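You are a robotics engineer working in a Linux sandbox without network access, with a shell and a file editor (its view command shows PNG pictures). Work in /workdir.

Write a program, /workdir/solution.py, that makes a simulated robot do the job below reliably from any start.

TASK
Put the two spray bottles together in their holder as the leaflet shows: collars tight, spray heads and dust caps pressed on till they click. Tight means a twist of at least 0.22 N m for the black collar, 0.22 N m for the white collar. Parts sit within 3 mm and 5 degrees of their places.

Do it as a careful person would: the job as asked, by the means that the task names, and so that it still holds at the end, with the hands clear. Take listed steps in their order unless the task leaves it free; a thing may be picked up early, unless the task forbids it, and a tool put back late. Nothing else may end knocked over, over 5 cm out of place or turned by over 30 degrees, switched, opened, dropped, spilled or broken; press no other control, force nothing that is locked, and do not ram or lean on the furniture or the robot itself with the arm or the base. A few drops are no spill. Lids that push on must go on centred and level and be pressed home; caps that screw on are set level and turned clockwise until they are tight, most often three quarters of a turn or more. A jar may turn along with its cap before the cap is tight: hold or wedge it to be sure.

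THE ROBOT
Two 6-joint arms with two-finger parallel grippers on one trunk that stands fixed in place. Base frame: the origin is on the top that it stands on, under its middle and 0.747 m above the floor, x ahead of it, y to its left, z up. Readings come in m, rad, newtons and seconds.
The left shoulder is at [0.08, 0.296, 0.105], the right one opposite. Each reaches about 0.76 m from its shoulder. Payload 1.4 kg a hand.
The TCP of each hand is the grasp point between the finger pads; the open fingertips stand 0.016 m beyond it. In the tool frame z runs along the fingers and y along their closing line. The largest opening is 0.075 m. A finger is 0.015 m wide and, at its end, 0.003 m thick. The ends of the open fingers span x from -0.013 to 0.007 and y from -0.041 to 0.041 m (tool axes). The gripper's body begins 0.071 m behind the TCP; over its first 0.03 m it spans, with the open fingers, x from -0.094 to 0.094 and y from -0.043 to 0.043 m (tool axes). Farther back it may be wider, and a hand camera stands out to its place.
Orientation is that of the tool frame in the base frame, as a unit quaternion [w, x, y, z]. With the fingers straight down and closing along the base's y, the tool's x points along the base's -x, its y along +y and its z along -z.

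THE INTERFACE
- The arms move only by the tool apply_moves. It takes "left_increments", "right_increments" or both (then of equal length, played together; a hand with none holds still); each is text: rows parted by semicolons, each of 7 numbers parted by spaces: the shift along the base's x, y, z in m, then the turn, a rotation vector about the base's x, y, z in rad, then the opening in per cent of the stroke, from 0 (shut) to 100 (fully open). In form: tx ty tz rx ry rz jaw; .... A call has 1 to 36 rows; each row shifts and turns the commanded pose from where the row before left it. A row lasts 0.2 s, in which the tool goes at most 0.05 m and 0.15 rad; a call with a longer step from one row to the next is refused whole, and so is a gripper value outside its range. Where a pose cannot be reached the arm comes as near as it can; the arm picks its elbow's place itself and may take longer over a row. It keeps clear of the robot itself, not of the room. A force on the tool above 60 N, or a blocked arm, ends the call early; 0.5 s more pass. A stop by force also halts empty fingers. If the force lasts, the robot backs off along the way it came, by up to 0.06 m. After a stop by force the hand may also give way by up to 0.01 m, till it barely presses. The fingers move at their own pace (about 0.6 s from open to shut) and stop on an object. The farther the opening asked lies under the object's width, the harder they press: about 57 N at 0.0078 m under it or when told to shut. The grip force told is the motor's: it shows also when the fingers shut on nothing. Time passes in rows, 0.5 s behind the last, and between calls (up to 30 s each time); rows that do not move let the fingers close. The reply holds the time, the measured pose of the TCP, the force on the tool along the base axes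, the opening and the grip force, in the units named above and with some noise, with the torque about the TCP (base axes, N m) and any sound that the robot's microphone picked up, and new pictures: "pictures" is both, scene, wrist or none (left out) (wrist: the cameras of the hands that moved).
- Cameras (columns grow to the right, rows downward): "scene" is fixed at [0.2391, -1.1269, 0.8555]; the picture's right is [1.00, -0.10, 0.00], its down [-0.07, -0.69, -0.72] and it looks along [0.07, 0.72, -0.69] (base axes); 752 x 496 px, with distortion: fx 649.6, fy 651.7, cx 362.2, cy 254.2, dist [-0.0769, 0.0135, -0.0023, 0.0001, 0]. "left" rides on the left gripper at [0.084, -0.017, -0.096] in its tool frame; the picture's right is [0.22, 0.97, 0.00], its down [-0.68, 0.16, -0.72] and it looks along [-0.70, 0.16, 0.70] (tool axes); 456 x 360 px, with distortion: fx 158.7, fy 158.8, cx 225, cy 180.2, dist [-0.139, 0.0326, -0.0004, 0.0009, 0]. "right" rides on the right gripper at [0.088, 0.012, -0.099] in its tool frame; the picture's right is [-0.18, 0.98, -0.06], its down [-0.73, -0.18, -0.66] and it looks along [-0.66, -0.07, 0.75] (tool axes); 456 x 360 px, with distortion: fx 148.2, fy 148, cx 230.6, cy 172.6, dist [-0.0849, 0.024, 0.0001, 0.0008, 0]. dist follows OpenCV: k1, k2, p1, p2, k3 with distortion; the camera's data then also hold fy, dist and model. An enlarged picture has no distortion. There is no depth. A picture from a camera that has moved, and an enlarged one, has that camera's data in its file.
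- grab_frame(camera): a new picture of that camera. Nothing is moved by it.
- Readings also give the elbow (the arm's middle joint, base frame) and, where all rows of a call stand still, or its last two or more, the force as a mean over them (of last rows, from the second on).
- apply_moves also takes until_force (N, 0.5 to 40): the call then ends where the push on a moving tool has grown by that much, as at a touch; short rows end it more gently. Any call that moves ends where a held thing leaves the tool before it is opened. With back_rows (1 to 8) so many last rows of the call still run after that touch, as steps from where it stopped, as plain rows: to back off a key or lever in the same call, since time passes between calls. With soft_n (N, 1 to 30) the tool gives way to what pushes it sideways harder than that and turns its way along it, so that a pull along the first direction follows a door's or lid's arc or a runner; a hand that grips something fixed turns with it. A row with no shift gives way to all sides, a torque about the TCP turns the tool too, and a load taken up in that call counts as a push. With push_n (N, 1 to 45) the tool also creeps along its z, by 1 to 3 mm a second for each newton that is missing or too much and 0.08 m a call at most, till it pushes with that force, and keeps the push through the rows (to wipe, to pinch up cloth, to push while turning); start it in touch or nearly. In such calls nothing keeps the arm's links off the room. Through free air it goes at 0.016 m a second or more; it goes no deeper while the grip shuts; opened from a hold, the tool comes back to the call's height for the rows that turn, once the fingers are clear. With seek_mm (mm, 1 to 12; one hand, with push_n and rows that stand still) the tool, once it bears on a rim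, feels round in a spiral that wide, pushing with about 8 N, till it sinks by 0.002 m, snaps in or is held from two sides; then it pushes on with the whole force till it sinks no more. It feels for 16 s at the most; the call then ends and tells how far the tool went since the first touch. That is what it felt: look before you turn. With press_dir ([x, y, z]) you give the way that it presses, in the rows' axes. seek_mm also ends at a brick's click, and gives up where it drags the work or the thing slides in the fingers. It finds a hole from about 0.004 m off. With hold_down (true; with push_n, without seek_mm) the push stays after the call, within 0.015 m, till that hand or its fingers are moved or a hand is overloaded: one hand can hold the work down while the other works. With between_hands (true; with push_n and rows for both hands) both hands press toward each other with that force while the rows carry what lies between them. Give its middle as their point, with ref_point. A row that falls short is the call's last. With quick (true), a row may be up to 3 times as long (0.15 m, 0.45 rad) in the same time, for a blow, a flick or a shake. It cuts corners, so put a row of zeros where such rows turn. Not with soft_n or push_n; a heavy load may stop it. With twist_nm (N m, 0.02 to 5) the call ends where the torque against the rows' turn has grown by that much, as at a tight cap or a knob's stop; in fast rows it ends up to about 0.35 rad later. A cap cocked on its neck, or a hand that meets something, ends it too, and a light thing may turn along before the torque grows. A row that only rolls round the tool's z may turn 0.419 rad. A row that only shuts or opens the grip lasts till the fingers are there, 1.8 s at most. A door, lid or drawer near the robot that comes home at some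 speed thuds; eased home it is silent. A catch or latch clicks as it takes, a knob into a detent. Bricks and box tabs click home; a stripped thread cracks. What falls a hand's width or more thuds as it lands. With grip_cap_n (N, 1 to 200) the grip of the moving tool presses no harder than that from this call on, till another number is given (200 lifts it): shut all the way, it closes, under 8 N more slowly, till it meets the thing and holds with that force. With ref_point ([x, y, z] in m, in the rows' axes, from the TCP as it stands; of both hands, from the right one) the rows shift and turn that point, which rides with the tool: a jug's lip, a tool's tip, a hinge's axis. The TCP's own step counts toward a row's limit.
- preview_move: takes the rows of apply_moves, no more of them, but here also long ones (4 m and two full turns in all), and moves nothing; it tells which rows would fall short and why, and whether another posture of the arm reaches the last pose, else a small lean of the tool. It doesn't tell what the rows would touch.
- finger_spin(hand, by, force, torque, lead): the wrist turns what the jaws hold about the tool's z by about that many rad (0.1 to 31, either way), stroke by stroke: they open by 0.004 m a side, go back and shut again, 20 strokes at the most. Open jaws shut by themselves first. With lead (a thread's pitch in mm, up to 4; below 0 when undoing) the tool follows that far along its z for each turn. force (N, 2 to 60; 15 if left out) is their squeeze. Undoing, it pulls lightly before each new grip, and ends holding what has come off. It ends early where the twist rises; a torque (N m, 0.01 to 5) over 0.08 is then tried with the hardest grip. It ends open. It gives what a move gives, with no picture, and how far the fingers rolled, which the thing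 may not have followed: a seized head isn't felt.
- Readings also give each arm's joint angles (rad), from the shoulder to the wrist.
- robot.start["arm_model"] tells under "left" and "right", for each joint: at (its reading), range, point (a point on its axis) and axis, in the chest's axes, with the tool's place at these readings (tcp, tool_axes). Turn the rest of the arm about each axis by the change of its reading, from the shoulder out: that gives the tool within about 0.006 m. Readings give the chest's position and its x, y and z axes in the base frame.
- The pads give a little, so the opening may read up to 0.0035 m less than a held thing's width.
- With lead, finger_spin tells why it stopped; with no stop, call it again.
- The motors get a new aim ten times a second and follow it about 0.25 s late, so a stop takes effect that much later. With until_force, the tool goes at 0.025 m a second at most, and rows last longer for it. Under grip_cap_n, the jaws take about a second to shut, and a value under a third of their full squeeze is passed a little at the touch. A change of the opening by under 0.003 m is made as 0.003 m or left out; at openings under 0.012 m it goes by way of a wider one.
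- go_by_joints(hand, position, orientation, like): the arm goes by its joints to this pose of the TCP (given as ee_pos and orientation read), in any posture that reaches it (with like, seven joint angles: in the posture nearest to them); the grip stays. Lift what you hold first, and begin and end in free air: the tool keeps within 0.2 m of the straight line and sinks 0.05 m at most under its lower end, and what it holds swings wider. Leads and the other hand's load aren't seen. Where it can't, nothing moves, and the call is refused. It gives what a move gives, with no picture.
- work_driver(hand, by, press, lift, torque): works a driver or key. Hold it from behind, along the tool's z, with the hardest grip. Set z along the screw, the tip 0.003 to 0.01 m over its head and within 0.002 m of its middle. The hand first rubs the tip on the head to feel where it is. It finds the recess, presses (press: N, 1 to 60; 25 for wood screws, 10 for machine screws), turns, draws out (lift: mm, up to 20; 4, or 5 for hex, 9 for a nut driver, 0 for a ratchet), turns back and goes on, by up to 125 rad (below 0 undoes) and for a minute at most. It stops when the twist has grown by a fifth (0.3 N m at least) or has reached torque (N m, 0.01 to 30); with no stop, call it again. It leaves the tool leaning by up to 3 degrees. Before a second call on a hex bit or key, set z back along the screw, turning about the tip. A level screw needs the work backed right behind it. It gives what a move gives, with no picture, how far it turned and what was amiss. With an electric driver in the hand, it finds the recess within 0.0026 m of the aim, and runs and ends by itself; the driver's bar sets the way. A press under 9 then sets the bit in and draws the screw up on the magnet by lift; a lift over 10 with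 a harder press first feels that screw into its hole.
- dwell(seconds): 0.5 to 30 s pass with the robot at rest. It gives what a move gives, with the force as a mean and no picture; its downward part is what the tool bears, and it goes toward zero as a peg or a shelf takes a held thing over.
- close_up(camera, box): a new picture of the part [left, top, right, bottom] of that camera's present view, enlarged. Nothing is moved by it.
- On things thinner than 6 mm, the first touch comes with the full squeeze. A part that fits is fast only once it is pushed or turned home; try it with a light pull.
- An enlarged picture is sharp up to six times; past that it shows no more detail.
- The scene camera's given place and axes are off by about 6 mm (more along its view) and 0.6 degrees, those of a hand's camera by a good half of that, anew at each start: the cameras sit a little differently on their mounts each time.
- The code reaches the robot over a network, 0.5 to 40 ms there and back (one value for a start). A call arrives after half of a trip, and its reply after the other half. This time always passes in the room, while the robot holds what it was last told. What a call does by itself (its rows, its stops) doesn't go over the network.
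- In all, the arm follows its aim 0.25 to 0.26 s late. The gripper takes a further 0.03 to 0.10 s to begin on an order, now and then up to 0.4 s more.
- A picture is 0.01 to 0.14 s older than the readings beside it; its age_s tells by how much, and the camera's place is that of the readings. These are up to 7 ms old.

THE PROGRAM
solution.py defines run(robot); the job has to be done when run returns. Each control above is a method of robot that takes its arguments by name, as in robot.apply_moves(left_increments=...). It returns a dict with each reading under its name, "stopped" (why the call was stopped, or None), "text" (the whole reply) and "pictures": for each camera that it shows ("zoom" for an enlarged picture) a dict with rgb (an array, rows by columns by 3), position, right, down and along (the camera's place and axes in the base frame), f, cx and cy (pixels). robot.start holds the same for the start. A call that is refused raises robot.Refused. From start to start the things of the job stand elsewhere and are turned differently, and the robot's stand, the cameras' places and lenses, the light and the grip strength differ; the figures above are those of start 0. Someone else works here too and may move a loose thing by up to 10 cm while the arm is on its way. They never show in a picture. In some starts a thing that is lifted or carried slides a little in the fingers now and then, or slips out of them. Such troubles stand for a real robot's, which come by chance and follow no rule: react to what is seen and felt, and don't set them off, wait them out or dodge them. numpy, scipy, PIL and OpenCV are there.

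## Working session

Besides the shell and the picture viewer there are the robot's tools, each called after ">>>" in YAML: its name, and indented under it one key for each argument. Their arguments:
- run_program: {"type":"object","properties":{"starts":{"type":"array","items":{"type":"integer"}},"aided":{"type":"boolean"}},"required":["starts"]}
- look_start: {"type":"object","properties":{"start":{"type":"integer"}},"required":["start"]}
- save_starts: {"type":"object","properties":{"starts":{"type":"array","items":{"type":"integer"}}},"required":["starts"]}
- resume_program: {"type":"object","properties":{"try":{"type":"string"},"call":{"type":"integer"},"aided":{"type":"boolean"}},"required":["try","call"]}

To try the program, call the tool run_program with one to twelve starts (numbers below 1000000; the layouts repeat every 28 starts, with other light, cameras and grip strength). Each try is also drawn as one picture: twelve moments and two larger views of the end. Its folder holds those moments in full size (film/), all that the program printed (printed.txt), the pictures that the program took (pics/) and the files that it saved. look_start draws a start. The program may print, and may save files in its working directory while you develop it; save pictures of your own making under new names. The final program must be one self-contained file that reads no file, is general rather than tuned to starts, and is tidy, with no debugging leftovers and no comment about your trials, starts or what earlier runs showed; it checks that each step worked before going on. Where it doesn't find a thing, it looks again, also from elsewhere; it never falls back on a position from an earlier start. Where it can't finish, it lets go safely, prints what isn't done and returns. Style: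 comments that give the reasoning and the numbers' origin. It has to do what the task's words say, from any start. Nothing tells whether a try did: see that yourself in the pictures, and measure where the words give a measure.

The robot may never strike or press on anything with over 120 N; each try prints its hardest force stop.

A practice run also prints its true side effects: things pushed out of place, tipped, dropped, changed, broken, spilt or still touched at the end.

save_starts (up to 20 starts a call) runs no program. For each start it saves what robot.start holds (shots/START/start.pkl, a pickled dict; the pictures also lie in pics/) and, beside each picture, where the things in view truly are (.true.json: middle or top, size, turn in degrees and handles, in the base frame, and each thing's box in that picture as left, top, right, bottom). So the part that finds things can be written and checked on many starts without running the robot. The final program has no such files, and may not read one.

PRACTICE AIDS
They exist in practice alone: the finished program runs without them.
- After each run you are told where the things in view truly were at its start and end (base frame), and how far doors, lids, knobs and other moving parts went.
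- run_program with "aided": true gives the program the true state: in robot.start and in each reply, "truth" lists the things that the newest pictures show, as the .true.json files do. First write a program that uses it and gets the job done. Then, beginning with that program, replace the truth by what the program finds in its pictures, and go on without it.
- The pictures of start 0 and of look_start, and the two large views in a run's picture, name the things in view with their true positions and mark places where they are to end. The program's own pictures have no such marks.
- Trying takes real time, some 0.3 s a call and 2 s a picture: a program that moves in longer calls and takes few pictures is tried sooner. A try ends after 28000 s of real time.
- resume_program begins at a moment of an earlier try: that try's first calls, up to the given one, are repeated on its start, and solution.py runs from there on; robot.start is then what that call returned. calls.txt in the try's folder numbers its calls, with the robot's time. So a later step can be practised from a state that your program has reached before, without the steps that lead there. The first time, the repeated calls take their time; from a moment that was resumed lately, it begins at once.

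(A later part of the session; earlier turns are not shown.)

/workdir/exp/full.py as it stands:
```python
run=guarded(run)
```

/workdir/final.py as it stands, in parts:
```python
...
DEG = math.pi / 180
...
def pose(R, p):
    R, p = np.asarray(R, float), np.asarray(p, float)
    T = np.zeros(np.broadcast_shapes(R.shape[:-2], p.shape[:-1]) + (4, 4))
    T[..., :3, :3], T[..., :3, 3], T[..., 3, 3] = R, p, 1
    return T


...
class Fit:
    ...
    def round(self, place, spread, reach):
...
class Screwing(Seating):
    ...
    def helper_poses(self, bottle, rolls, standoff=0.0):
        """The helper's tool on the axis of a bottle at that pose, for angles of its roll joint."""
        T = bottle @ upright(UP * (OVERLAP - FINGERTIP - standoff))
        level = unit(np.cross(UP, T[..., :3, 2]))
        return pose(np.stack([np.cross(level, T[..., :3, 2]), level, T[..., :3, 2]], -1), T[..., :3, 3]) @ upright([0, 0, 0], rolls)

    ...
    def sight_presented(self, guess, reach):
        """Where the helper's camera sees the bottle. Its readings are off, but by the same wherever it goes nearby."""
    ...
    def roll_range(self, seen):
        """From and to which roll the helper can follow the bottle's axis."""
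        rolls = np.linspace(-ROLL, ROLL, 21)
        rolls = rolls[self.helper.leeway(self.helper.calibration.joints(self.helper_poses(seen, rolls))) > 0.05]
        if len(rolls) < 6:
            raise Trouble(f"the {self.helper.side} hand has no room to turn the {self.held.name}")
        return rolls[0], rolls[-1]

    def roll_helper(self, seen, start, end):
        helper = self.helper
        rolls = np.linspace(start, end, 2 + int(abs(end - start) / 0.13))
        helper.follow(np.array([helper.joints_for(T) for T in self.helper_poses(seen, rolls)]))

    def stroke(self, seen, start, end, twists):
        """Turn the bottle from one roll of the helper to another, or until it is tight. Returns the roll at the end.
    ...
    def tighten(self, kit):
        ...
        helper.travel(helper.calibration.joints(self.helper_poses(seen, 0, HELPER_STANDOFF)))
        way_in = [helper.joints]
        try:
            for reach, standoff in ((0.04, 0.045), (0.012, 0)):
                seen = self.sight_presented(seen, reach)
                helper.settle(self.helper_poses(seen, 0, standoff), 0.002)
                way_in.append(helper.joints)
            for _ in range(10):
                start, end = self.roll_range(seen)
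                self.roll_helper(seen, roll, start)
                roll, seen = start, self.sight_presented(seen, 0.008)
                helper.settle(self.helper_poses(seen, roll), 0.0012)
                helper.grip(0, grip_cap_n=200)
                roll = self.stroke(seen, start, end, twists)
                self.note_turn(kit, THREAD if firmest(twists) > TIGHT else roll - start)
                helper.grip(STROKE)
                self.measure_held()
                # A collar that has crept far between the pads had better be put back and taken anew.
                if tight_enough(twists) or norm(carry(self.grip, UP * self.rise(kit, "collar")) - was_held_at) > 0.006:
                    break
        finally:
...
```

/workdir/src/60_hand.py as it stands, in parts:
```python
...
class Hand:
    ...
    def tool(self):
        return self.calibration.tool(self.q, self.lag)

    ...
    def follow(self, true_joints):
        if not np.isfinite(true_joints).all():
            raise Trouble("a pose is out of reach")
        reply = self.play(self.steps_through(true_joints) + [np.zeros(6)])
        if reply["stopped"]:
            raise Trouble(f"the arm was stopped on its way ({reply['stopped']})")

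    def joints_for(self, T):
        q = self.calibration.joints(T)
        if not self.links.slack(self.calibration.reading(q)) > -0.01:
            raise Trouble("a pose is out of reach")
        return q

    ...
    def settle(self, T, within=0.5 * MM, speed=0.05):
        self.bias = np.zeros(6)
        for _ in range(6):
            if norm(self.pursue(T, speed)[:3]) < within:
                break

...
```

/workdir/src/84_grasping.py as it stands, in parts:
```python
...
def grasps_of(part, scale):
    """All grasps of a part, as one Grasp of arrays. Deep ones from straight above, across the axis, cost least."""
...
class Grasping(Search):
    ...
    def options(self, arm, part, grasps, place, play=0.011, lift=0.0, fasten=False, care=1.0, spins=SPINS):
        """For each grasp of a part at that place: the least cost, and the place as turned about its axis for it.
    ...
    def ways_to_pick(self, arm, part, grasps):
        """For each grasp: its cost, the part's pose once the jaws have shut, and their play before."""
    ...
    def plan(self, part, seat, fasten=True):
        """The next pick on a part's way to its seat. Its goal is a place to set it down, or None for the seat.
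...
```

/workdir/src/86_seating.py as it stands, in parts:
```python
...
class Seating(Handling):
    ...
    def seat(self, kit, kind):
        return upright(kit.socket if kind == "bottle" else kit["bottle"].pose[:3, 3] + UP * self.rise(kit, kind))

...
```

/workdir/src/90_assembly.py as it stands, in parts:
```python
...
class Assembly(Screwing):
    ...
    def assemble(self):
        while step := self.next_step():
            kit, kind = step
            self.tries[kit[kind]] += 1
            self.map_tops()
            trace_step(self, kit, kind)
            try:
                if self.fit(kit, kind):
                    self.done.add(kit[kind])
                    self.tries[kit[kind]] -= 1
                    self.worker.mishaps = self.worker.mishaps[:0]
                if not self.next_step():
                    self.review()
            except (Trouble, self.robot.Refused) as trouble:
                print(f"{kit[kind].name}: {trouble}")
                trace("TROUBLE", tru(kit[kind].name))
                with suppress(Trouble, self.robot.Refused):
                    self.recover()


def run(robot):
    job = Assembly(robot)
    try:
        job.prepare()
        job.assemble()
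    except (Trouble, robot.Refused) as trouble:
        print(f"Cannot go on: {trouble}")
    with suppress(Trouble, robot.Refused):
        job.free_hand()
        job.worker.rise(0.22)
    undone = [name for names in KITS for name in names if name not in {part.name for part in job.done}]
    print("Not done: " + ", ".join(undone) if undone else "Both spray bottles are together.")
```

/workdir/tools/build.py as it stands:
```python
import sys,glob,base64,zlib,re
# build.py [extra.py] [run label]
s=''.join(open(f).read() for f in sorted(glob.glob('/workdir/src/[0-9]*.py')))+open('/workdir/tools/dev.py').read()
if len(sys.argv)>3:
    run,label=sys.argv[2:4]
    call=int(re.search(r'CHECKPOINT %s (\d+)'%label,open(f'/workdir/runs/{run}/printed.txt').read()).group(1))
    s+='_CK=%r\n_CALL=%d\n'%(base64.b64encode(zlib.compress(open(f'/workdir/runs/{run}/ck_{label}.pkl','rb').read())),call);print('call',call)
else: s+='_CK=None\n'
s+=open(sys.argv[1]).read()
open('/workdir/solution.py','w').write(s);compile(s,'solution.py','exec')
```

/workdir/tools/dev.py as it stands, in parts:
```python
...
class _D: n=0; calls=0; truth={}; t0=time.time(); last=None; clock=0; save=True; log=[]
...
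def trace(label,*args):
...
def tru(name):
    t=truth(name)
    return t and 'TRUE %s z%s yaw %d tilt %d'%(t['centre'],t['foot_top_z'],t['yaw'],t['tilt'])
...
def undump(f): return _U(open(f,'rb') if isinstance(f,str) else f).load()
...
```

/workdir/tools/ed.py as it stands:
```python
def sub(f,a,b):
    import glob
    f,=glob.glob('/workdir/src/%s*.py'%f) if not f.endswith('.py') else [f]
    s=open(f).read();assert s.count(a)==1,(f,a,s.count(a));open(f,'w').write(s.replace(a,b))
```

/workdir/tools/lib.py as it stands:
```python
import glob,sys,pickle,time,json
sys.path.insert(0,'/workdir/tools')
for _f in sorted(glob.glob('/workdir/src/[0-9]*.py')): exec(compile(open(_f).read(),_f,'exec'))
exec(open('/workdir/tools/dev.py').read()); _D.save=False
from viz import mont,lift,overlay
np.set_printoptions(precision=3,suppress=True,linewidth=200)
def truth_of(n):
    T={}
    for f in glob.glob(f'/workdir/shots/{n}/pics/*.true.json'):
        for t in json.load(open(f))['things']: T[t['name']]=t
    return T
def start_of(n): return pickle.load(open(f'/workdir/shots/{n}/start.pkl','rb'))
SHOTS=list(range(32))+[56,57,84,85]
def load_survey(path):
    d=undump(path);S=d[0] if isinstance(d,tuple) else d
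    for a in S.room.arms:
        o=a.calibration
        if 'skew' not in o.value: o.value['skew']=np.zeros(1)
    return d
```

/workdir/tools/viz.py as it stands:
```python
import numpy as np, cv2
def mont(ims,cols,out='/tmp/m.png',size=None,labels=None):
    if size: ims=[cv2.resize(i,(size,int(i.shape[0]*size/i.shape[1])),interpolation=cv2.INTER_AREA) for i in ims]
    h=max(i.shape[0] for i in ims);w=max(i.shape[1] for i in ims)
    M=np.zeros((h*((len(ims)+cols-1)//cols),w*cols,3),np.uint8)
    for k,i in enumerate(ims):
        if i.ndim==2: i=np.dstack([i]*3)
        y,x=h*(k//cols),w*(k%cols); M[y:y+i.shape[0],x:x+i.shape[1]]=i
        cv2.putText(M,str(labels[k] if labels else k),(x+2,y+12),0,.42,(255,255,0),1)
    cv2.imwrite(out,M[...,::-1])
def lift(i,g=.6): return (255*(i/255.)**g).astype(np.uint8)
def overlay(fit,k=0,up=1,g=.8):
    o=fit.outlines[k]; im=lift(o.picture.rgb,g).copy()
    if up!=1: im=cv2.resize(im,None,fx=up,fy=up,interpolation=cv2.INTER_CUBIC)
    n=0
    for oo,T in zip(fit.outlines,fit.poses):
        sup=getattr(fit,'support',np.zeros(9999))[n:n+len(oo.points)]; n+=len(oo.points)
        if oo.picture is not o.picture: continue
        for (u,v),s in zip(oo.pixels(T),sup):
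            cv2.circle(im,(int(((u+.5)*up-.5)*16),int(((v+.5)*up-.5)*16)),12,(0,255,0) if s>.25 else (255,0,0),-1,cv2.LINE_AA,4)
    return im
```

```bash
cd /workdir && for r in 041_start282 041_start283 038_start221; do n=$(grep -n "a pose is out of reach" runs/$r/printed.txt | head -1 | cut -d: -f1); echo == $r; sed -n "1,${n}p" runs/$r/printed.txt | grep -v ">>" | grep -E "present|held out|twist|reach|park" | tail -14 | cut -c1-200; done; cat tools/dev.py | head -120
```

```text
== 041_start282
#643 twist -0.390 0.027 -0.014 [ 0.3 -1.5 -1.9] 26.400
#644 twist -0.130 0.006 -0.011 [ 0.4  0.1 -1.1] 26.400
#645 twist 0.130 0.006 0.038 [ 0.1 -0.1 -0.9] 26.400
#646 twist 0.390 0.025 0.062 [ 1.6  0.3 -0.3] 26.400
#647 twist 0.650 0.015 -0.012 [ 1.3  0.5 -1.4] 26.400
#648 twist 0.910 0.029 0.019 [ 2.   1.2 -1.2] 26.400
#649 twist 1.170 -0.011 0.012 [ 2.  -1.3 -0.7] 26.400
#650 twist 1.300 0.034 0.007 [ 0.8 -2.9 -0.7] 26.400
#654 presented [f119 s0.69 sh1.00] [  3.44  -2.75  -0.63 -23.05  -3.35 -33.9 ]
#657 twist 0.000 0.022 0.050 [ 1.5 -0.4 -0.1] 26.400
#658 twist 0.260 0.046 0.040 [ 0.8  0.3 -1.4] 26.400
#659 twist 0.520 0.013 0.006 [ 1.1 -0.9 -0.1] 26.400
#660 twist 0.780 0.008 0.019 [ 1.9  0.3 -0.3] 26.400
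white collar: a pose is out of reach
== 041_start283
#627 twist 1.300 0.020 -0.009 [-1.4 -0.2 -0.9] 26.000
#631 presented [f113 s0.66 sh1.00] [-0.9   0.82 -2.6  15.03  1.88 -1.85]
#639 twist -1.040 0.025 0.020 [ 0.6 -2.8 -2. ] 26.000
#640 twist -0.780 0.036 0.038 [ 0.3 -0.8 -1.9] 26.000
#641 twist -0.520 -0.008 -0.025 [-0.9 -1.  -2.7] 26.000
#642 twist -0.260 0.015 0.008 [-0.6  0.3 -2.9] 26.000
#643 twist 0.000 0.042 0.059 [-1.9  0.1 -2.3] 26.000
#644 twist 0.260 0.003 0.010 [-1.1  0.3 -1.9] 26.100
#645 twist 0.520 0.036 0.067 [-1.  1. -1.] 26.100
#646 twist 0.780 0.010 0.016 [-1.5  0.5 -1.5] 26.100
#647 twist 1.040 0.043 0.045 [-0.7  0.1 -1.5] 26.100
#648 twist 1.300 0.018 -0.003 [-0.1 -0.8 -1.2] 26.100
#652 presented [f115 s0.67 sh1.00] [-0.06  1.29 -1.72 17.14  2.19 -3.99]
white collar: a pose is out of reach
== 038_start221
#661 twist 1.040 0.006 0.027 [ 0.9  0.8 -0.4] 27.200
#662 twist 1.300 0.014 0.014 [ 0.9 -0.3 -0.6] 27.200
#666 presented [f114 s0.60 sh0.99 su0.7] [ 0.53 -1.2   0.28 -1.66 -0.35 -6.69]
#671 twist -0.910 0.068 0.067 [ 0.3 -0.1 -1.5] 27.200
#672 twist -0.650 0.020 0.022 [ 1.1  0.7 -1.6] 27.200
#673 twist -0.390 0.053 0.024 [ 0.   0.7 -2.3] 27.200
#674 twist -0.130 0.086 0.049 [ 1.   1.5 -2.3] 27.200
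#675 twist 0.130 0.028 -0.009 [ 0.4  0.5 -2.2] 27.200
#676 twist 0.390 0.041 0.025 [-0.7  1.1 -2.4] 27.200
#677 twist 0.650 -0.010 -0.001 [ 0.5 -0.5 -1.7] 27.200
#678 twist 0.910 0.016 -0.025 [ 1.3 -0.6 -1.6] 27.200
#679 twist 1.040 0.055 0.026 [ 0.3 -1.2 -2.2] 27.200
#683 presented [f116 s0.64 sh0.99 su0.8] [  1.31  -0.9   -2.   -11.4    0.57  -9.22]
white collar: a pose is out of reach
# ---- development harness (not in the final program)
import pickle, time, os
np.set_printoptions(precision=2,suppress=True,linewidth=220)
class _D: n=0; calls=0; truth={}; t0=time.time(); last=None; clock=0; save=True; log=[]
def _slim(self):
    d=dict(self.__dict__); d['fields']={}; d.pop('smooth',None); return d
def _fat(self,d):
    self.__dict__.update(d); self.smooth=cv2.GaussianBlur(self.rgb.astype(np.float32),(0,0),0.8)
Picture.__getstate__=_slim; Picture.__setstate__=_fat
def _fmt(a):
    return '%.3f'%a if isinstance(a,(float,np.floating)) else str(a)
def trace(label,*args):
    out=[]
    for a in args:
        if isinstance(a,Fit):
            _D.n+=1; out.append('[f%d s%.2f sh%.2f]'%(_D.n,a.score,a.share))
            if not _D.save: continue
            ims={};n=0
            for o,T in zip(a.outlines,a.poses):
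                im=ims.setdefault(id(o.picture),(255*(o.picture.rgb/255.)**.7).astype(np.uint8))
                sup=getattr(a,'support',np.zeros(99999))[n:n+len(o.points)]; n+=len(o.points)
                for (u,v),s in zip(o.pixels(T),sup): cv2.circle(im,(int(u*16),int(v*16)),10,(0,255,0) if s>.25 else (255,0,0),-1,cv2.LINE_AA,4)
            for k,im in enumerate(list(ims.values())[::-1][:2]): cv2.imwrite('f%03d%s_%s.jpg'%(_D.n,'ab'[k],label.replace(' ','_')),im[...,::-1],[1,92])
        else: out.append(_fmt(a))
    print('#%d'%_D.calls,label,*out)
def trace_spots(p,spots,bl):
    im=p.rgb.copy();im[open_view(p,bl)<.99,1]//=2;_D.n+=1
    for s,z in spots:
        u,v=p.project(carry(inverse(p.eye),s));cv2.circle(im,(int(u),int(v)),7,(255,0,0),1)
    if _D.save: cv2.imwrite('f%03d_spots.jpg'%_D.n,im[...,::-1])
class Spy:
    def __init__(self,robot):
        self._r=robot; self.start=robot.start; self.Refused=robot.Refused; self._t(robot.start)
    def _t(self,r):
        for t in r.get('truth') or []:
            o=_D.truth.get(t['name'])
            if o and t['name'].split()[-1] in('leaflet','rack') and norm(np.subtract(o['centre'],t['centre']))>.0025: print('MOVED',t['name'],o['call'],_D.calls,np.subtract(t['centre'],o['centre'])[:2]*1e3)
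            _D.truth[t['name']]=dict(t,call=_D.calls)
    def __getattr__(self,n):
        if n.startswith('_'): raise AttributeError(n)
        def f(**k):
            _D.calls+=1
            if _D.calls>_D.cap or time.time()-_D.t0>3900: raise TimeoutError('CAP')
            r=getattr(self._r,n)(**k); self._t(r); _D.last=r if 'right_torque' in r else _D.last
            if n not in('close_up','grab_frame'):
                odd=[l for l in r['text'].split('\n') if not l.startswith(('clock','left_','right_','chest','left joints','right joints','head pan'))]
                if odd and n!='preview_move': print('#%d'%_D.calls,'   >>',n,' | '.join(odd)[:400])
            return r
        return f
    def __reduce__(self): return (int,())
def truth(name):
    w=name.split();return next((t for k,t in _D.truth.items() if k.split()[-1]==w[-1] and (len(w)==1 or k.split()[0]==w[0])),None)
def tru(name):
    t=truth(name)
    return t and 'TRUE %s z%s yaw %d tilt %d'%(t['centre'],t['foot_top_z'],t['yaw'],t['tilt'])
class _P(pickle.Pickler):
    def persistent_id(self,o):
        if isinstance(o,type) and globals().get(o.__name__) is o and o.__module__==Picture.__module__: return o.__name__
class _U(pickle.Unpickler):
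    def persistent_load(self,n): return globals()[n]
def dump(o,name):
    with open(name,'wb') as f: _P(f).dump(o)
def undump(f): return _U(open(f,'rb') if isinstance(f,str) else f).load()
def checkpoint(job,label):
    dump(job,'ck_%s.pkl'%label); print('CHECKPOINT',label,_D.calls,'real %.0f'%(time.time()-_D.t0))
def trace_step(job,kit,kind):
    job.holder_pictures=[];job.tries[kit[kind]]-=1;checkpoint(job,'%s%d_%d'%(kind,job.kits.index(kit),_D.calls));job.tries[kit[kind]]+=1
def restore(robot):
    import base64,io,zlib
    job=undump(io.BytesIO(zlib.decompress(base64.b64decode(_CK)))); job.robot=job.worker.robot=job.helper.robot=robot; _D.calls=_CALL
    return job
def guarded(f):
    def run(robot):
        import traceback
        try: f(Spy(robot))
        except TimeoutError: print('CAPPED')
        except Exception: print('CRASH',traceback.format_exc())
        import resource;print('real %.0f cpu %.0f MB %d'%(time.time()-_D.t0,time.process_time(),resource.getrusage(0).ru_maxrss/1e3));print(' '*2600)
    return run
_D.blobs=[];_D.cap=1800
def trace_blob(job,picture,spot,size,blockers):
    if _D.save: dump((picture,spot,size,blockers,job.scale,_D.truth),'blob%04d.pkl'%_D.calls)
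Arm.table_warmths=[];Picture.table_warmth=np.inf
Arm.mishaps=np.zeros((0,6))
```

```bash
cd /workdir && cat > /tmp/e2.py <<'EOF'
exec(open('/workdir/tools/ed.py').read())
sub('88', """                start, end = self.roll_range(seen)
                self.roll_helper(seen, roll, start)
                roll, seen = start, self.sight_presented(seen, 0.008)
                helper.settle(self.helper_poses(seen, roll), 0.0012)
""", """                roll = self.roll_helper(seen, roll, self.roll_range(seen)[0])
                seen = self.sight_presented(seen, 0.008)
                start, end = np.maximum(self.roll_range(seen), roll)    # the new sighting may have narrowed it
                helper.settle(self.helper_poses(seen, start), 0.0012)
""")
sub('88', """        helper.follow(np.array([helper.joints_for(T) for T in self.helper_poses(seen, rolls)]))
""", """        helper.follow(np.array([helper.joints_for(T) for T in self.helper_poses(seen, rolls)]))
        return end
""")
sub('90', """            except (Trouble, self.robot.Refused) as trouble:
                print(f"{kit[kind].name}: {trouble}")
                trace("TROUBLE", tru(kit[kind].name))
                with suppress(Trouble, self.robot.Refused):
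""", """            except Exception as trouble:    # also a refused call, or a fit that breaks down on an odd picture
                print(f"{kit[kind].name}: {trouble}")
                trace("TROUBLE", tru(kit[kind].name), crash_text(trouble))
                with suppress(Exception):
""")
sub('90', """    except (Trouble, robot.Refused) as trouble:
        print(f"Cannot go on: {trouble}")
    with suppress(Trouble, robot.Refused):
""", """    except Exception as trouble:
        print(f"Cannot go on: {trouble}")
        trace("TROUBLE", crash_text(trouble))
    with suppress(Exception):
""")
sub('/workdir/tools/dev.py', "raise TimeoutError('CAP')", "raise _Cap('CAP')")
sub('/workdir/tools/dev.py', "except TimeoutError: print('CAPPED')", "except _Cap: print('CAPPED')")
open('/workdir/tools/dev.py','a').write('''
class _Cap(BaseException): pass
def crash_text(e):
    import traceback
    return '' if isinstance(e,Trouble) else '\\nCRASH '+''.join(traceback.format_exception(e))
class suppress:
    def __init__(s,*k): s.k=k
    def __enter__(s): pass
    def __exit__(s,t,e,tb):
        if t and issubclass(t,s.k):
            print('#%d'%_D.calls,'suppressed',e,crash_text(e)); return True
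''')
EOF
python /tmp/e2.py && cat > /tmp/t2.py <<'EOF'
exec(open('/workdir/tools/lib.py').read())
job=undump('runs/041_start248/ck_bottle1_1370.pkl')
job=job[0] if isinstance(job,tuple) else job
job.parts=[p for k in job.kits for p in k.values()]
for t in job.room.things: print(t.name, None if t.pose is None else (t.pose[:3,3], t.pose[:3,2]), t in job.done)
kit=job.kits[1];part=kit['bottle']
for k in ('cap','head','collar','pump'): kit[k].pose=None
t0=time.time()
g=grasps_of(part,job.scale)
for arm in job.room.arms:
    c=job.ways_to_pick(arm,part,g)[0]; s=job.options(arm,part,g,job.seat(kit,'bottle'),lift=.026)[0]
    tl=np.arctan2(g.tool[:, 0, 2], -g.tool[:, 2, 2])/DEG
    print(arm.side,'pick',np.unique(tl[np.isfinite(c)].round()),'seat',np.unique(tl[np.isfinite(s)].round()))
try: print(job.plan(part,job.seat(kit,'bottle')))
except Trouble as e: print(e)
print(time.time()-t0)
EOF
timeout 500 python /tmp/t2.py 2>&1 | tail -40; grep -n "ALL_FACES" src/*.py | head -3; grep -n -A22 "^def resting_poses" src/*.py
```

```text
mast (array([0., 0., 0.]), array([0., 0., 1.])) False
left foot (array([0.06, 0.3 , 0.  ]), array([0., 0., 1.])) False
right foot (array([ 0.06, -0.3 ,  0.  ]), array([0., 0., 1.])) False
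holder (array([ 0.131, -0.211,  0.   ]), array([0., 0., 1.])) False
leaflet (array([ 0.369, -0.176,  0.   ]), array([0., 0., 1.])) False
amber bottle (array([ 0.136, -0.177,  0.009]), array([0., 0., 1.])) True
black pump None True
black collar None True
black head (array([ 0.135, -0.177,  0.118]), array([0., 0., 1.])) True
grey cap (array([ 0.135, -0.177,  0.105]), array([0., 0., 1.])) True
blue bottle (array([ 0.18 , -0.126,  0.023]), array([-0.395,  0.919,  0.   ])) False
white pump None True
white collar None True
white head (array([ 0.127, -0.244,  0.117]), array([0., 0., 1.])) True
clear cap (array([0.059, 0.123, 0.012]), array([ 0.376, -0.908,  0.187])) False
rack (array([ 0.255, -0.333, -0.002]), array([0., 0., 1.])) False
left pick [-95. -90. -85. -80. -75. -70. -65. -60. -55. -50. -45. -40.] seat []
right pick [-105. -100.   65.   70.   75.   80.   85.   90.   95.  100.  105.  110.  115.  120.  125.  130.  135.  140.] seat []
no grasp takes the blue bottle to its place
13.3927321434021
src/82_search.py:11:ALL_FACES = {"bottle": ["up", "side"], "pump": ["side"], "collar": ["up", "down", "side", "step"],
src/82_search.py:162:            picture = self.examine(arm, faces if number < 6 else ALL_FACES, centre, doubted)
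src/84_grasping.py:131:        faces = ALL_FACES[part.kind][:2] + ["side"]
src/75_finding.py:90:def resting_poses(shape, spot, face, lean=0.0):
src/75_finding.py-91-    """Poses in which a turned part rests on that face, with its middle over the spot."""
src/75_finding.py-92-    # A collar is top-heavy: on its side it may tip on until the edge of its step meets the table.
src/75_finding.py-93-    tilt = {"up": 0, "down": math.pi, "side": math.pi / 2 - shape.lean - lean, "step": 121 * DEG}[face]
src/75_finding.py-94-    turns = about(2, np.arange(1 if face in ("up", "down") else 16) * math.pi / 8) @ about(1, tilt)
src/75_finding.py-95-    r, z = shape.profile.T
src/75_finding.py-96-    height = (r * abs(turns[0, 2, 0]) - (z - shape.middle[2]) * turns[0, 2, 2]).max()
src/75_finding.py-97-    return pose(turns, [spot[0], spot[1], height]) @ upright(-shape.middle)
src/75_finding.py-98-
src/75_finding.py-99-
src/75_finding.py-100-def tone(picture, shape, place, blockers, on_table=True):
src/75_finding.py-101-    """The log ratio of a thing's colour to that of its ground; None if that should be the grey table but is not."""
src/75_finding.py-102-    T = inverse(picture.eye) @ place
src/75_finding.py-103-    pixels = picture.project(surround(shape, T, 0.012))
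src/75_finding.py-104-    grid = np.dstack(np.meshgrid(*np.linspace(pixels.min(0), pixels.max(0), 70).T)).reshape(-1, 2)
src/75_finding.py-105-    rays, away = picture.rays(grid), norm(carry(T, shape.corners))
src/75_finding.py-106-    within = [hidden(rays * 2 * away.max(), np.zeros(3), [moved_hull(h, T, grow * MM) for h in shape.hulls]) for grow in (-1, 3, 9)]
src/75_finding.py-107-    seen, colours = picture.sees(rays * away.min(), blockers), np.log(sample(picture.smooth, grid) + 4)
src/75_finding.py-108-    inner, outer = colours[within[0] & seen], colours[within[2] & ~within[1] & seen]
src/75_finding.py-109-    ground = outer[like_table(picture, outer)] if on_table else outer
src/75_finding.py-110-    if min(len(inner), len(ground)) < 10 or len(ground) < 0.4 * len(outer):
src/75_finding.py-111-        return None
src/75_finding.py-112-    return np.percentile(inner, 25, axis=0) - np.median(ground, 0)    # its darker side, as glare makes even black look light
```

```bash
cd /workdir && python tools/build.py exp/full.py && python -c "
import ast;ast.parse(open('solution.py').read());print('ok')" && grep -n "class suppress\|import suppress" solution.py && rm -rf src_042 && cp -r src src_042
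```

```text
ok
4:from contextlib import suppress
2821:class suppress:
```

>>> run_program:
  starts: [248,229,309,318,315,324,326,332]
  aided: true

```text
start 248: the program ran to its end; ended at 1831 s after 1289 calls; force stops 0; side effects: none; picture: runs/042_start248/film.png
truly, at the start (base frame, m): amber glass bottle middle [0.219, -0.195, 0.038], turned -91.0 degrees; black spray pump middle [0.267, -0.365, 0.053], turned -141.0 degrees; blue glass bottle middle [0.035, -0.152, 0.038], turned -60.0 degrees; white spray pump middle [0.251, -0.308, 0.053], turned -16.0 degrees; black collar middle [0.067, -0.603, 0.002], turned 75.0 degrees; black spray head middle [0.239, -0.025, -0.001], turned 18.0 degrees; grey dust cap middle [0.044, -0.082, 0.004], turned 18.0 degrees; white collar middle [-0.055, -0.516, 0.002], turned 118.0 degrees; white spray head middle [0.135, -0.533, -0.001], turned 27.0 degrees; clear dust cap middle [0.171, -0.372, 0.004], turned -134.0 degrees; pump rack middle [0.259, -0.337, 0.037], turned -74.0 degrees; leaflet middle [0.47, -0.203, 0.116], turned -104.0 degrees
truly, at the end (base frame, m): amber glass bottle middle [0.141, -0.179, 0.046], turned 67.0 degrees; blue glass bottle middle [0.132, -0.245, 0.046], turned 35.0 degrees; white spray pump middle [0.132, -0.245, 0.063], turned 139.0 degrees; black collar middle [0.141, -0.179, 0.092], turned 105.0 degrees; grey dust cap middle [0.141, -0.179, 0.114], turned 99.0 degrees; white collar middle [0.132, -0.245, 0.092], turned -180.0 degrees; white spray head middle [0.132, -0.245, 0.118], turned 71.0 degrees; clear dust cap middle [0.132, -0.245, 0.114], turned 95.0 degrees; pump rack middle [0.258, -0.336, 0.037], turned -74.0 degrees; leaflet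 middle [0.47, -0.203, 0.116], turned -104.0 degrees

start 229: the program ran to its end; ended at 1378 s after 1175 calls; force stops 0; side effects: none; picture: runs/042_start229/film.png
truly, at the start (base frame, m): amber glass bottle middle [0.099, -0.127, 0.039], turned 135.0 degrees; black spray pump middle [0.416, -0.466, 0.054], turned 17.0 degrees; blue glass bottle middle [0.333, -0.294, 0.039], turned 99.0 degrees; white spray pump middle [0.415, -0.522, 0.054], turned -29.0 degrees; black collar middle [0.542, -0.54, 0.005], turned 130.0 degrees; black spray head middle [0.439, -0.681, 0.003], turned 32.0 degrees; grey dust cap middle [0.454, -0.288, 0.008], turned -29.0 degrees; white collar middle [0.155, -0.419, 0.005], turned -2.0 degrees; white spray head middle [0.653, -0.5, 0.003], turned 126.0 degrees; clear dust cap middle [0.379, -0.213, 0.008], turned -52.0 degrees; pump rack middle [0.415, -0.494, 0.039], turned -92.0 degrees; leaflet middle [0.514, -0.132, 0.126], turned -52.0 degrees
truly, at the end (base frame, m): amber glass bottle middle [0.26, -0.329, 0.047], turned 4.0 degrees; blue glass bottle middle [0.303, -0.373, 0.047], turned 50.0 degrees; white spray pump middle [0.303, -0.374, 0.063], turned 149.0 degrees; black collar middle [0.26, -0.329, 0.091], turned 172.0 degrees; grey dust cap middle [0.26, -0.329, 0.112], turned 132.0 degrees; white collar middle [0.303, -0.373, 0.091], turned 66.0 degrees; white spray head middle [0.303, -0.374, 0.115], turned 129.0 degrees; clear dust cap middle [0.303, -0.373, 0.112], turned -169.0 degrees; pump rack middle [0.415, -0.494, 0.039], turned -92.0 degrees; leaflet middle [0.514, -0.132, 0.126], turned -52.0 degrees

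start 309: the program ran to its end; ended at 1476 s after 1145 calls; force stops 0; side effects: none; picture: runs/042_start309/film.png
truly, at the start (base frame, m): amber glass bottle middle [0.241, 0.37, 0.044], turned 172.0 degrees; blue glass bottle middle [0.147, 0.423, 0.044], turned 106.0 degrees; white spray pump middle [0.131, 0.004, 0.059], turned -110.0 degrees; black collar middle [0.291, -0.036, 0.008], turned -143.0 degrees; black spray head middle [0.273, 0.2, 0.005], turned -92.0 degrees; grey dust cap middle [0.215, -0.179, 0.01], turned 152.0 degrees; white collar middle [0.035, 0.159, 0.008], turned -87.0 degrees; white spray head middle [0.269, 0.487, 0.005], turned 41.0 degrees; clear dust cap middle [0.247, 0.098, 0.01], turned 96.0 degrees; leaflet middle [0.426, 0.21, 0.127], turned -94.0 degrees; pump rack middle [0.139, 0.032, 0.043], turned -106.0 degrees
truly, at the end (base frame, m): amber glass bottle middle [0.177, 0.27, 0.052], turned 104.0 degrees; blue glass bottle middle [0.166, 0.203, 0.052], turned -25.0 degrees; white spray pump middle [0.166, 0.202, 0.069], turned 76.0 degrees; black collar middle [0.177, 0.27, 0.098], turned -82.0 degrees; grey dust cap middle [0.177, 0.271, 0.121], turned 53.0 degrees; white collar middle [0.166, 0.203, 0.098], turned -56.0 degrees; white spray head middle [0.166, 0.202, 0.124], turned -28.0 degrees; clear dust cap middle [0.166, 0.203, 0.12], turned -118.0 degrees; pump rack middle [0.139, 0.032, 0.043], turned -106.0 degrees; leaflet middle [0.426, 0.21, 0.127], turned -94.0 degrees

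start 318: the program ran to its end; ended at 1254 s after 1001 calls; force stops 0; side effects: none; picture: runs/042_start318/film.png
truly, at the start (base frame, m): amber glass bottle middle [0.38, -0.198, 0.039], turned 140.0 degrees; black spray pump middle [0.42, -0.384, 0.055], turned -83.0 degrees; blue glass bottle middle [0.154, -0.165, 0.039], turned 38.0 degrees; white spray pump middle [0.442, -0.438, 0.055], turned 127.0 degrees; black collar middle [0.55, -0.558, 0.004], turned -119.0 degrees; black spray head middle [0.101, -0.406, 0.001], turned -122.0 degrees; grey dust cap middle [0.261, -0.48, 0.006], turned -120.0 degrees; white collar middle [0.39, -0.316, 0.004], turned -16.0 degrees; white spray head middle [0.187, -0.407, 0.001], turned 135.0 degrees; clear dust cap middle [0.299, -0.26, 0.006], turned 88.0 degrees; pump rack middle [0.431, -0.411, 0.038], turned -68.0 degrees; leaflet middle [0.505, -0.094, 0.127], turned -62.0 degrees
truly, at the end (base frame, m): amber glass bottle middle [0.224, -0.286, 0.047], turned 110.0 degrees; blue glass bottle middle [0.261, -0.342, 0.047], turned -44.0 degrees; white spray pump middle [0.261, -0.342, 0.064], turned -28.0 degrees; black collar middle [0.224, -0.286, 0.094], turned -113.0 degrees; grey dust cap middle [0.224, -0.286, 0.115], turned 94.0 degrees; white collar middle [0.261, -0.342, 0.094], turned -83.0 degrees; white spray head middle [0.261, -0.342, 0.119], turned -180.0 degrees; clear dust cap middle [0.261, -0.342, 0.115], turned -162.0 degrees; pump rack middle [0.431, -0.411, 0.038], turned -68.0 degrees; leaflet middle [0.505, -0.094, 0.127], turned -62.0 degrees

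start 315: the program ran to its end; ended at 1258 s after 1027 calls; force stops 0; side effects: none; picture: runs/042_start315/film.png
truly, at the start (base frame, m): amber glass bottle middle [0.554, 0.338, 0.039], turned 110.0 degrees; black spray pump middle [0.109, 0.116, 0.055], turned 8.0 degrees; blue glass bottle middle [0.376, 0.452, 0.039], turned -56.0 degrees; white spray pump middle [0.153, 0.156, 0.055], turned 135.0 degrees; black collar middle [0.307, 0.166, 0.003], turned 174.0 degrees; black spray head middle [0.046, 0.149, 0.0], turned 107.0 degrees; grey dust cap middle [0.199, 0.429, 0.006], turned -146.0 degrees; white collar middle [0.446, 0.246, 0.003], turned 87.0 degrees; white spray head middle [0.17, 0.242, 0.0], turned 122.0 degrees; clear dust cap middle [0.211, 0.074, 0.006], turned 70.0 degrees
truly, at the end (base frame, m): amber glass bottle middle [0.309, 0.311, 0.047], turned 110.0 degrees; blue glass bottle middle [0.252, 0.272, 0.047], turned -46.0 degrees; white spray pump middle [0.253, 0.272, 0.065], turned -41.0 degrees; black collar middle [0.309, 0.311, 0.094], turned -156.0 degrees; grey dust cap middle [0.309, 0.311, 0.116], turned -166.0 degrees; white collar middle [0.252, 0.272, 0.094], turned 90.0 degrees; white spray head middle [0.253, 0.273, 0.12], turned -125.0 degrees; clear dust cap middle [0.252, 0.272, 0.116], turned 127.0 degrees; pump rack middle [0.131, 0.136, 0.038], turned -137.0 degrees; leaflet middle [0.534, 0.118, 0.117], turned -147.0 degrees

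start 324: the program ran to its end; ended at 1196 s after 962 calls; force stops 0; side effects: none; picture: runs/042_start324/film.png
truly, at the start (base frame, m): amber glass bottle middle [0.348, -0.19, 0.038], turned -136.0 degrees; black spray pump middle [0.431, -0.286, 0.053], turned 117.0 degrees; blue glass bottle middle [0.171, -0.187, 0.038], turned -16.0 degrees; white spray pump middle [0.474, -0.322, 0.053], turned -52.0 degrees; black collar middle [0.073, -0.166, 0.004], turned -131.0 degrees; black spray head middle [0.33, -0.386, 0.001], turned -133.0 degrees; grey dust cap middle [0.494, -0.568, 0.006], turned -22.0 degrees; white collar middle [0.283, -0.213, 0.004], turned -60.0 degrees; white spray head middle [0.44, -0.209, 0.001], turned 64.0 degrees; clear dust cap middle [0.131, -0.387, 0.006], turned -34.0 degrees; pump rack middle [0.452, -0.304, 0.037], turned -40.0 degrees; leaflet middle [0.455, -0.06, 0.122], turned -40.0 degrees
truly, at the end (base frame, m): amber glass bottle middle [0.244, -0.272, 0.046], turned -6.0 degrees; blue glass bottle middle [0.291, -0.314, 0.046], turned 87.0 degrees; white spray pump middle [0.29, -0.313, 0.062], turned 114.0 degrees; black collar middle [0.244, -0.272, 0.09], turned -153.0 degrees; grey dust cap middle [0.244, -0.272, 0.111], turned 175.0 degrees; white collar middle [0.291, -0.314, 0.09], turned -75.0 degrees; white spray head middle [0.29, -0.313, 0.114], turned 13.0 degrees; clear dust cap middle [0.291, -0.314, 0.111], turned -164.0 degrees; pump rack middle [0.452, -0.304, 0.037], turned -40.0 degrees; leaflet middle [0.455, -0.06, 0.122], turned -40.0 degrees

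start 326: the program ran to its end; ended at 1169 s after 968 calls; force stops 0; side effects: none; picture: runs/042_start326/film.png
truly, at the start (base frame, m): amber glass bottle middle [0.137, -0.232, 0.043], turned 162.0 degrees; black spray pump middle [0.49, -0.256, 0.058], turned -22.0 degrees; blue glass bottle middle [0.209, -0.031, 0.043], turned 155.0 degrees; white spray pump middle [0.527, -0.3, 0.058], turned -100.0 degrees; black collar middle [0.412, -0.453, 0.008], turned -113.0 degrees; black spray head middle [0.541, -0.518, 0.005], turned -82.0 degrees; grey dust cap middle [0.407, -0.273, 0.01], turned -130.0 degrees; white collar middle [0.379, -0.523, 0.008], turned 126.0 degrees; white spray head middle [0.462, -0.569, 0.005], turned 92.0 degrees; clear dust cap middle [0.348, -0.234, 0.01], turned 147.0 degrees; leaflet middle [0.507, -0.046, 0.139], turned -26.0 degrees
truly, at the end (base frame, m): amber glass bottle middle [0.267, -0.271, 0.051], turned -109.0 degrees; black spray pump middle [0.267, -0.271, 0.067], turned 147.0 degrees; blue glass bottle middle [0.322, -0.307, 0.051], turned -147.0 degrees; white spray pump middle [0.321, -0.308, 0.067], turned 125.0 degrees; black collar middle [0.267, -0.271, 0.096], turned -81.0 degrees; grey dust cap middle [0.267, -0.271, 0.117], turned 145.0 degrees; white collar middle [0.322, -0.307, 0.096], turned 167.0 degrees; white spray head middle [0.321, -0.308, 0.121], turned 122.0 degrees; clear dust cap middle [0.322, -0.307, 0.117], turned -132.0 degrees; pump rack middle [0.509, -0.278, 0.042], turned -49.0 degrees; leaflet middle [0.507, -0.046, 0.139], turned -26.0 degrees

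start 332: the program ran to its end; ended at 2129 s after 1800 calls; force stops 0; side effects: mist vinegar cap is still touched; picture: runs/042_start332/film.png
truly, at the start (base frame, m): amber glass bottle middle [0.219, -0.195, 0.038], turned -91.0 degrees; black spray pump middle [0.267, -0.365, 0.053], turned -141.0 degrees; blue glass bottle middle [0.035, -0.152, 0.038], turned -60.0 degrees; white spray pump middle [0.251, -0.308, 0.053], turned -16.0 degrees; black collar middle [0.067, -0.603, 0.002], turned 75.0 degrees; black spray head middle [0.239, -0.025, -0.001], turned 18.0 degrees; grey dust cap middle [0.044, -0.082, 0.004], turned 18.0 degrees; white collar middle [-0.055, -0.516, 0.002], turned 118.0 degrees; clear dust cap middle [0.171, -0.372, 0.004], turned -134.0 degrees; pump rack middle [0.259, -0.337, 0.037], turned -74.0 degrees; leaflet middle [0.47, -0.203, 0.116], turned -104.0 degrees
truly, at the end (base frame, m): amber glass bottle middle [0.141, -0.18, 0.046], turned 21.0 degrees; black spray pump middle [0.141, -0.18, 0.063], turned 32.0 degrees; blue glass bottle middle [0.131, -0.246, 0.046], turned 57.0 degrees; white spray pump middle [0.132, -0.246, 0.063], turned 147.0 degrees; black collar middle [0.141, -0.18, 0.092], turned -180.0 degrees; black spray head middle [0.141, -0.18, 0.118], turned -2.0 degrees; white collar middle [0.131, -0.246, 0.092], turned -114.0 degrees; white spray head middle [0.132, -0.242, 0.121], turned 130.0 degrees; clear dust cap middle [0.171, -0.372, 0.004], turned -134.0 degrees; pump rack middle [0.259, -0.336, 0.037], turned -74.0 degrees; leaflet middle [0.47, -0.203, 0.116], turned -104.0 degrees
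```

```bash
cd /workdir; python tools/sum.py 042 | sed -E 's/s{8,}/s8+/g' | cut -c1-1800; grep -l CRASH runs/042_*/printed.txt; grep -h suppressed runs/042_*/printed.txt | cut -c1-200 | head -20
```

```text
042_start229 s8+ B0_271(r0). B1_308(r0).. P0_357(r25). P1_424(r20). C0_488(r25).c[T0.36] B0_633. C1_657(r5).c[T0.38] B1_807. H0_834(r25).!sn45 H1_883(r40>)(r10).!sn45 K0_974(r85>)(r55)m.!sn39 K1_1082(r60) <blue bottle is not seen where it should be> K1_1106..!sn18 <Both spray bottles are together.> <real 1781 cpu 264 MB 356> 

042_start248 sssssss B0_159(r5). B1_198(l35). P0_268(r25). P1_325(l60). C0_398(r0).c[T0.38] B0_563. C1_585(r0>)(l35).c[T0.41] B1_802. H0_823(r15) <arm was stopped on its way ((right hand): held thing left tool> H0_854s(r-140>)ss(l75).!sn6.000 H1_978(r35)m <blue bottle is not seen where it should be> H1_1000 <blue bottle is not seen where it should be> H1_1032(l40).!sn9.000 K0_1081(l60).!sn15 K1_1159(r70>) <arm was stopped (a row fell short)> K1_1179(r-65>)(l60).!sn15.000 <Both spray bottles are together.> <real 2198 cpu 393 MB 355> 

042_start309 ss B0_89(l5). B1_125(l0). P0_160(l30). P1_214(l25). C0_275(l10).c[T0.35] B0_412. C1_433(l10).c[T0.39] B1_573. H0_601(l15).!sn33 H1_651(l15).!sn42 K0_700(l-40>)(l20).. <grey cap has not clicked> K0_819 <grey cap has not clicked> K0_848 <grey cap has not clicked> K0_877 <grey cap has not clicked> K0_904 <grey cap has not clicked> K0_936 <a pose is out of reach> K0_1005 <grey cap has not clicked> K0_1034 <grey cap has not clicked> K1_1064(r90).!sn36 <grey cap> <real 1862 cpu 221 MB 355> 

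042_start315 s8+ B0_160(l20). B1_198(l0). P0_233(l20). P1_293(l25). C0_350(l5).c[T0.34] B0_486. C1_506(l10).c[T0.36] B1_658. H0_687(l0).!sn48 H1_736(l-35>)(l10).!sn15 K0_810(l-85) <grey cap is not where it was> K0_822s(l0>) <CRASH Traceback (most recent call last):> <Refused: it found no way there; nothing moved> <arm was stopped (a row fell short)> K0_847(l-115>)(l55).!sn12 K1_959(l-60).!sn12 <Both spray bottles are together.> <real 1573 cpu 212 MB 356> 

042_start318 sss B0_104(r0). B1_144(r5). P0_177(r20). P1_231(r25). C0_296(r25).c[T0.35] B0_440. C1_465(r5).c[T0.38] B1_611. H0_631(r-30>)(r15).!sn45 H1_712s(r10).!sn45 K0_770(r-75>)(l70).!sn24 K1_929(r55).!sn15 <Both spray bottles are together.> <real 1683 cpu 194 MB 354> 

042_start324 sss B0_113(r0). B1_150(r0). P0_186(r20). P1_247(r20). C0_308(r5).c[T0.38] B0_478. C1_500(r0).c[T0.34] B1_680. H0_705(r5)!sn. H1_738(r15).6!sn12 K0_780(r110>)(r55).!sn24 K1_887(r55).!sn30 <Both spray bottles are together.> <real 1662 cpu 164 MB 355> 

042_start326 sssss B0_107(r0). B1_145(r5). P0_184(r30). P1_249(r35). C0_307(r15).c[T0.33] B0_461. C1_482(r10).c[T0.34] B1_645. H0_672(r25).!sn21 H1_716(r15).!sn12 K0_758(r-65).....!sn30 K1_876(r-65)..!sn30 <Both spray bottles are together.> <real 1574 cpu 153 MB 354> 

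042_start332 sss B0_99(r5). B1_138(r-5). P0_180(r20). P1_240(l60). C0_348(r20). <arm was stopped on its way (a row fell short)> C0_397(r10)c[T0.33] B0_559. C1_585(r15). <arm was stopped on its way (a row fell short)> C1_634(r10)c[T0.34] B1_775. H0_798(r15).!sn21 H1_843(r25).c(r25)c <white head has not clicked> H1_925(l35) <arm was stopped on its way (a row fell short)> H1_931(r25)c <white head has not clicked> H1_963 <white head has not stayed on> H1_995s8+ <not found: white head> H1_1181s8+ <not found: white head> H1_1374s8+ <not found: white head> H1_1565s8+ <not found: white head> K0_1756(l60) <CAPPED> <real 2730 cpu 624 MB 355> 

runs/042_start315/printed.txt
#814 suppressed the arm was stopped on its way (a row fell short) 
#843 suppressed the arm was stopped on its way (a row fell short) 
#872 suppressed the arm was stopped on its way (a row fell short) 
#899 suppressed the arm was stopped on its way (a row fell short) 
#931 suppressed the arm was stopped on its way (a row fell short) 
#1029 suppressed the arm was stopped on its way (a row fell short) 
#840 suppressed it found no way there; nothing moved 
#887 suppressed the arm was stopped on its way (a row fell short) 
#913 suppressed the arm was stopped on its way (a row fell short) 
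#951 suppressed the arm was stopped on its way (a row fell short) 
```

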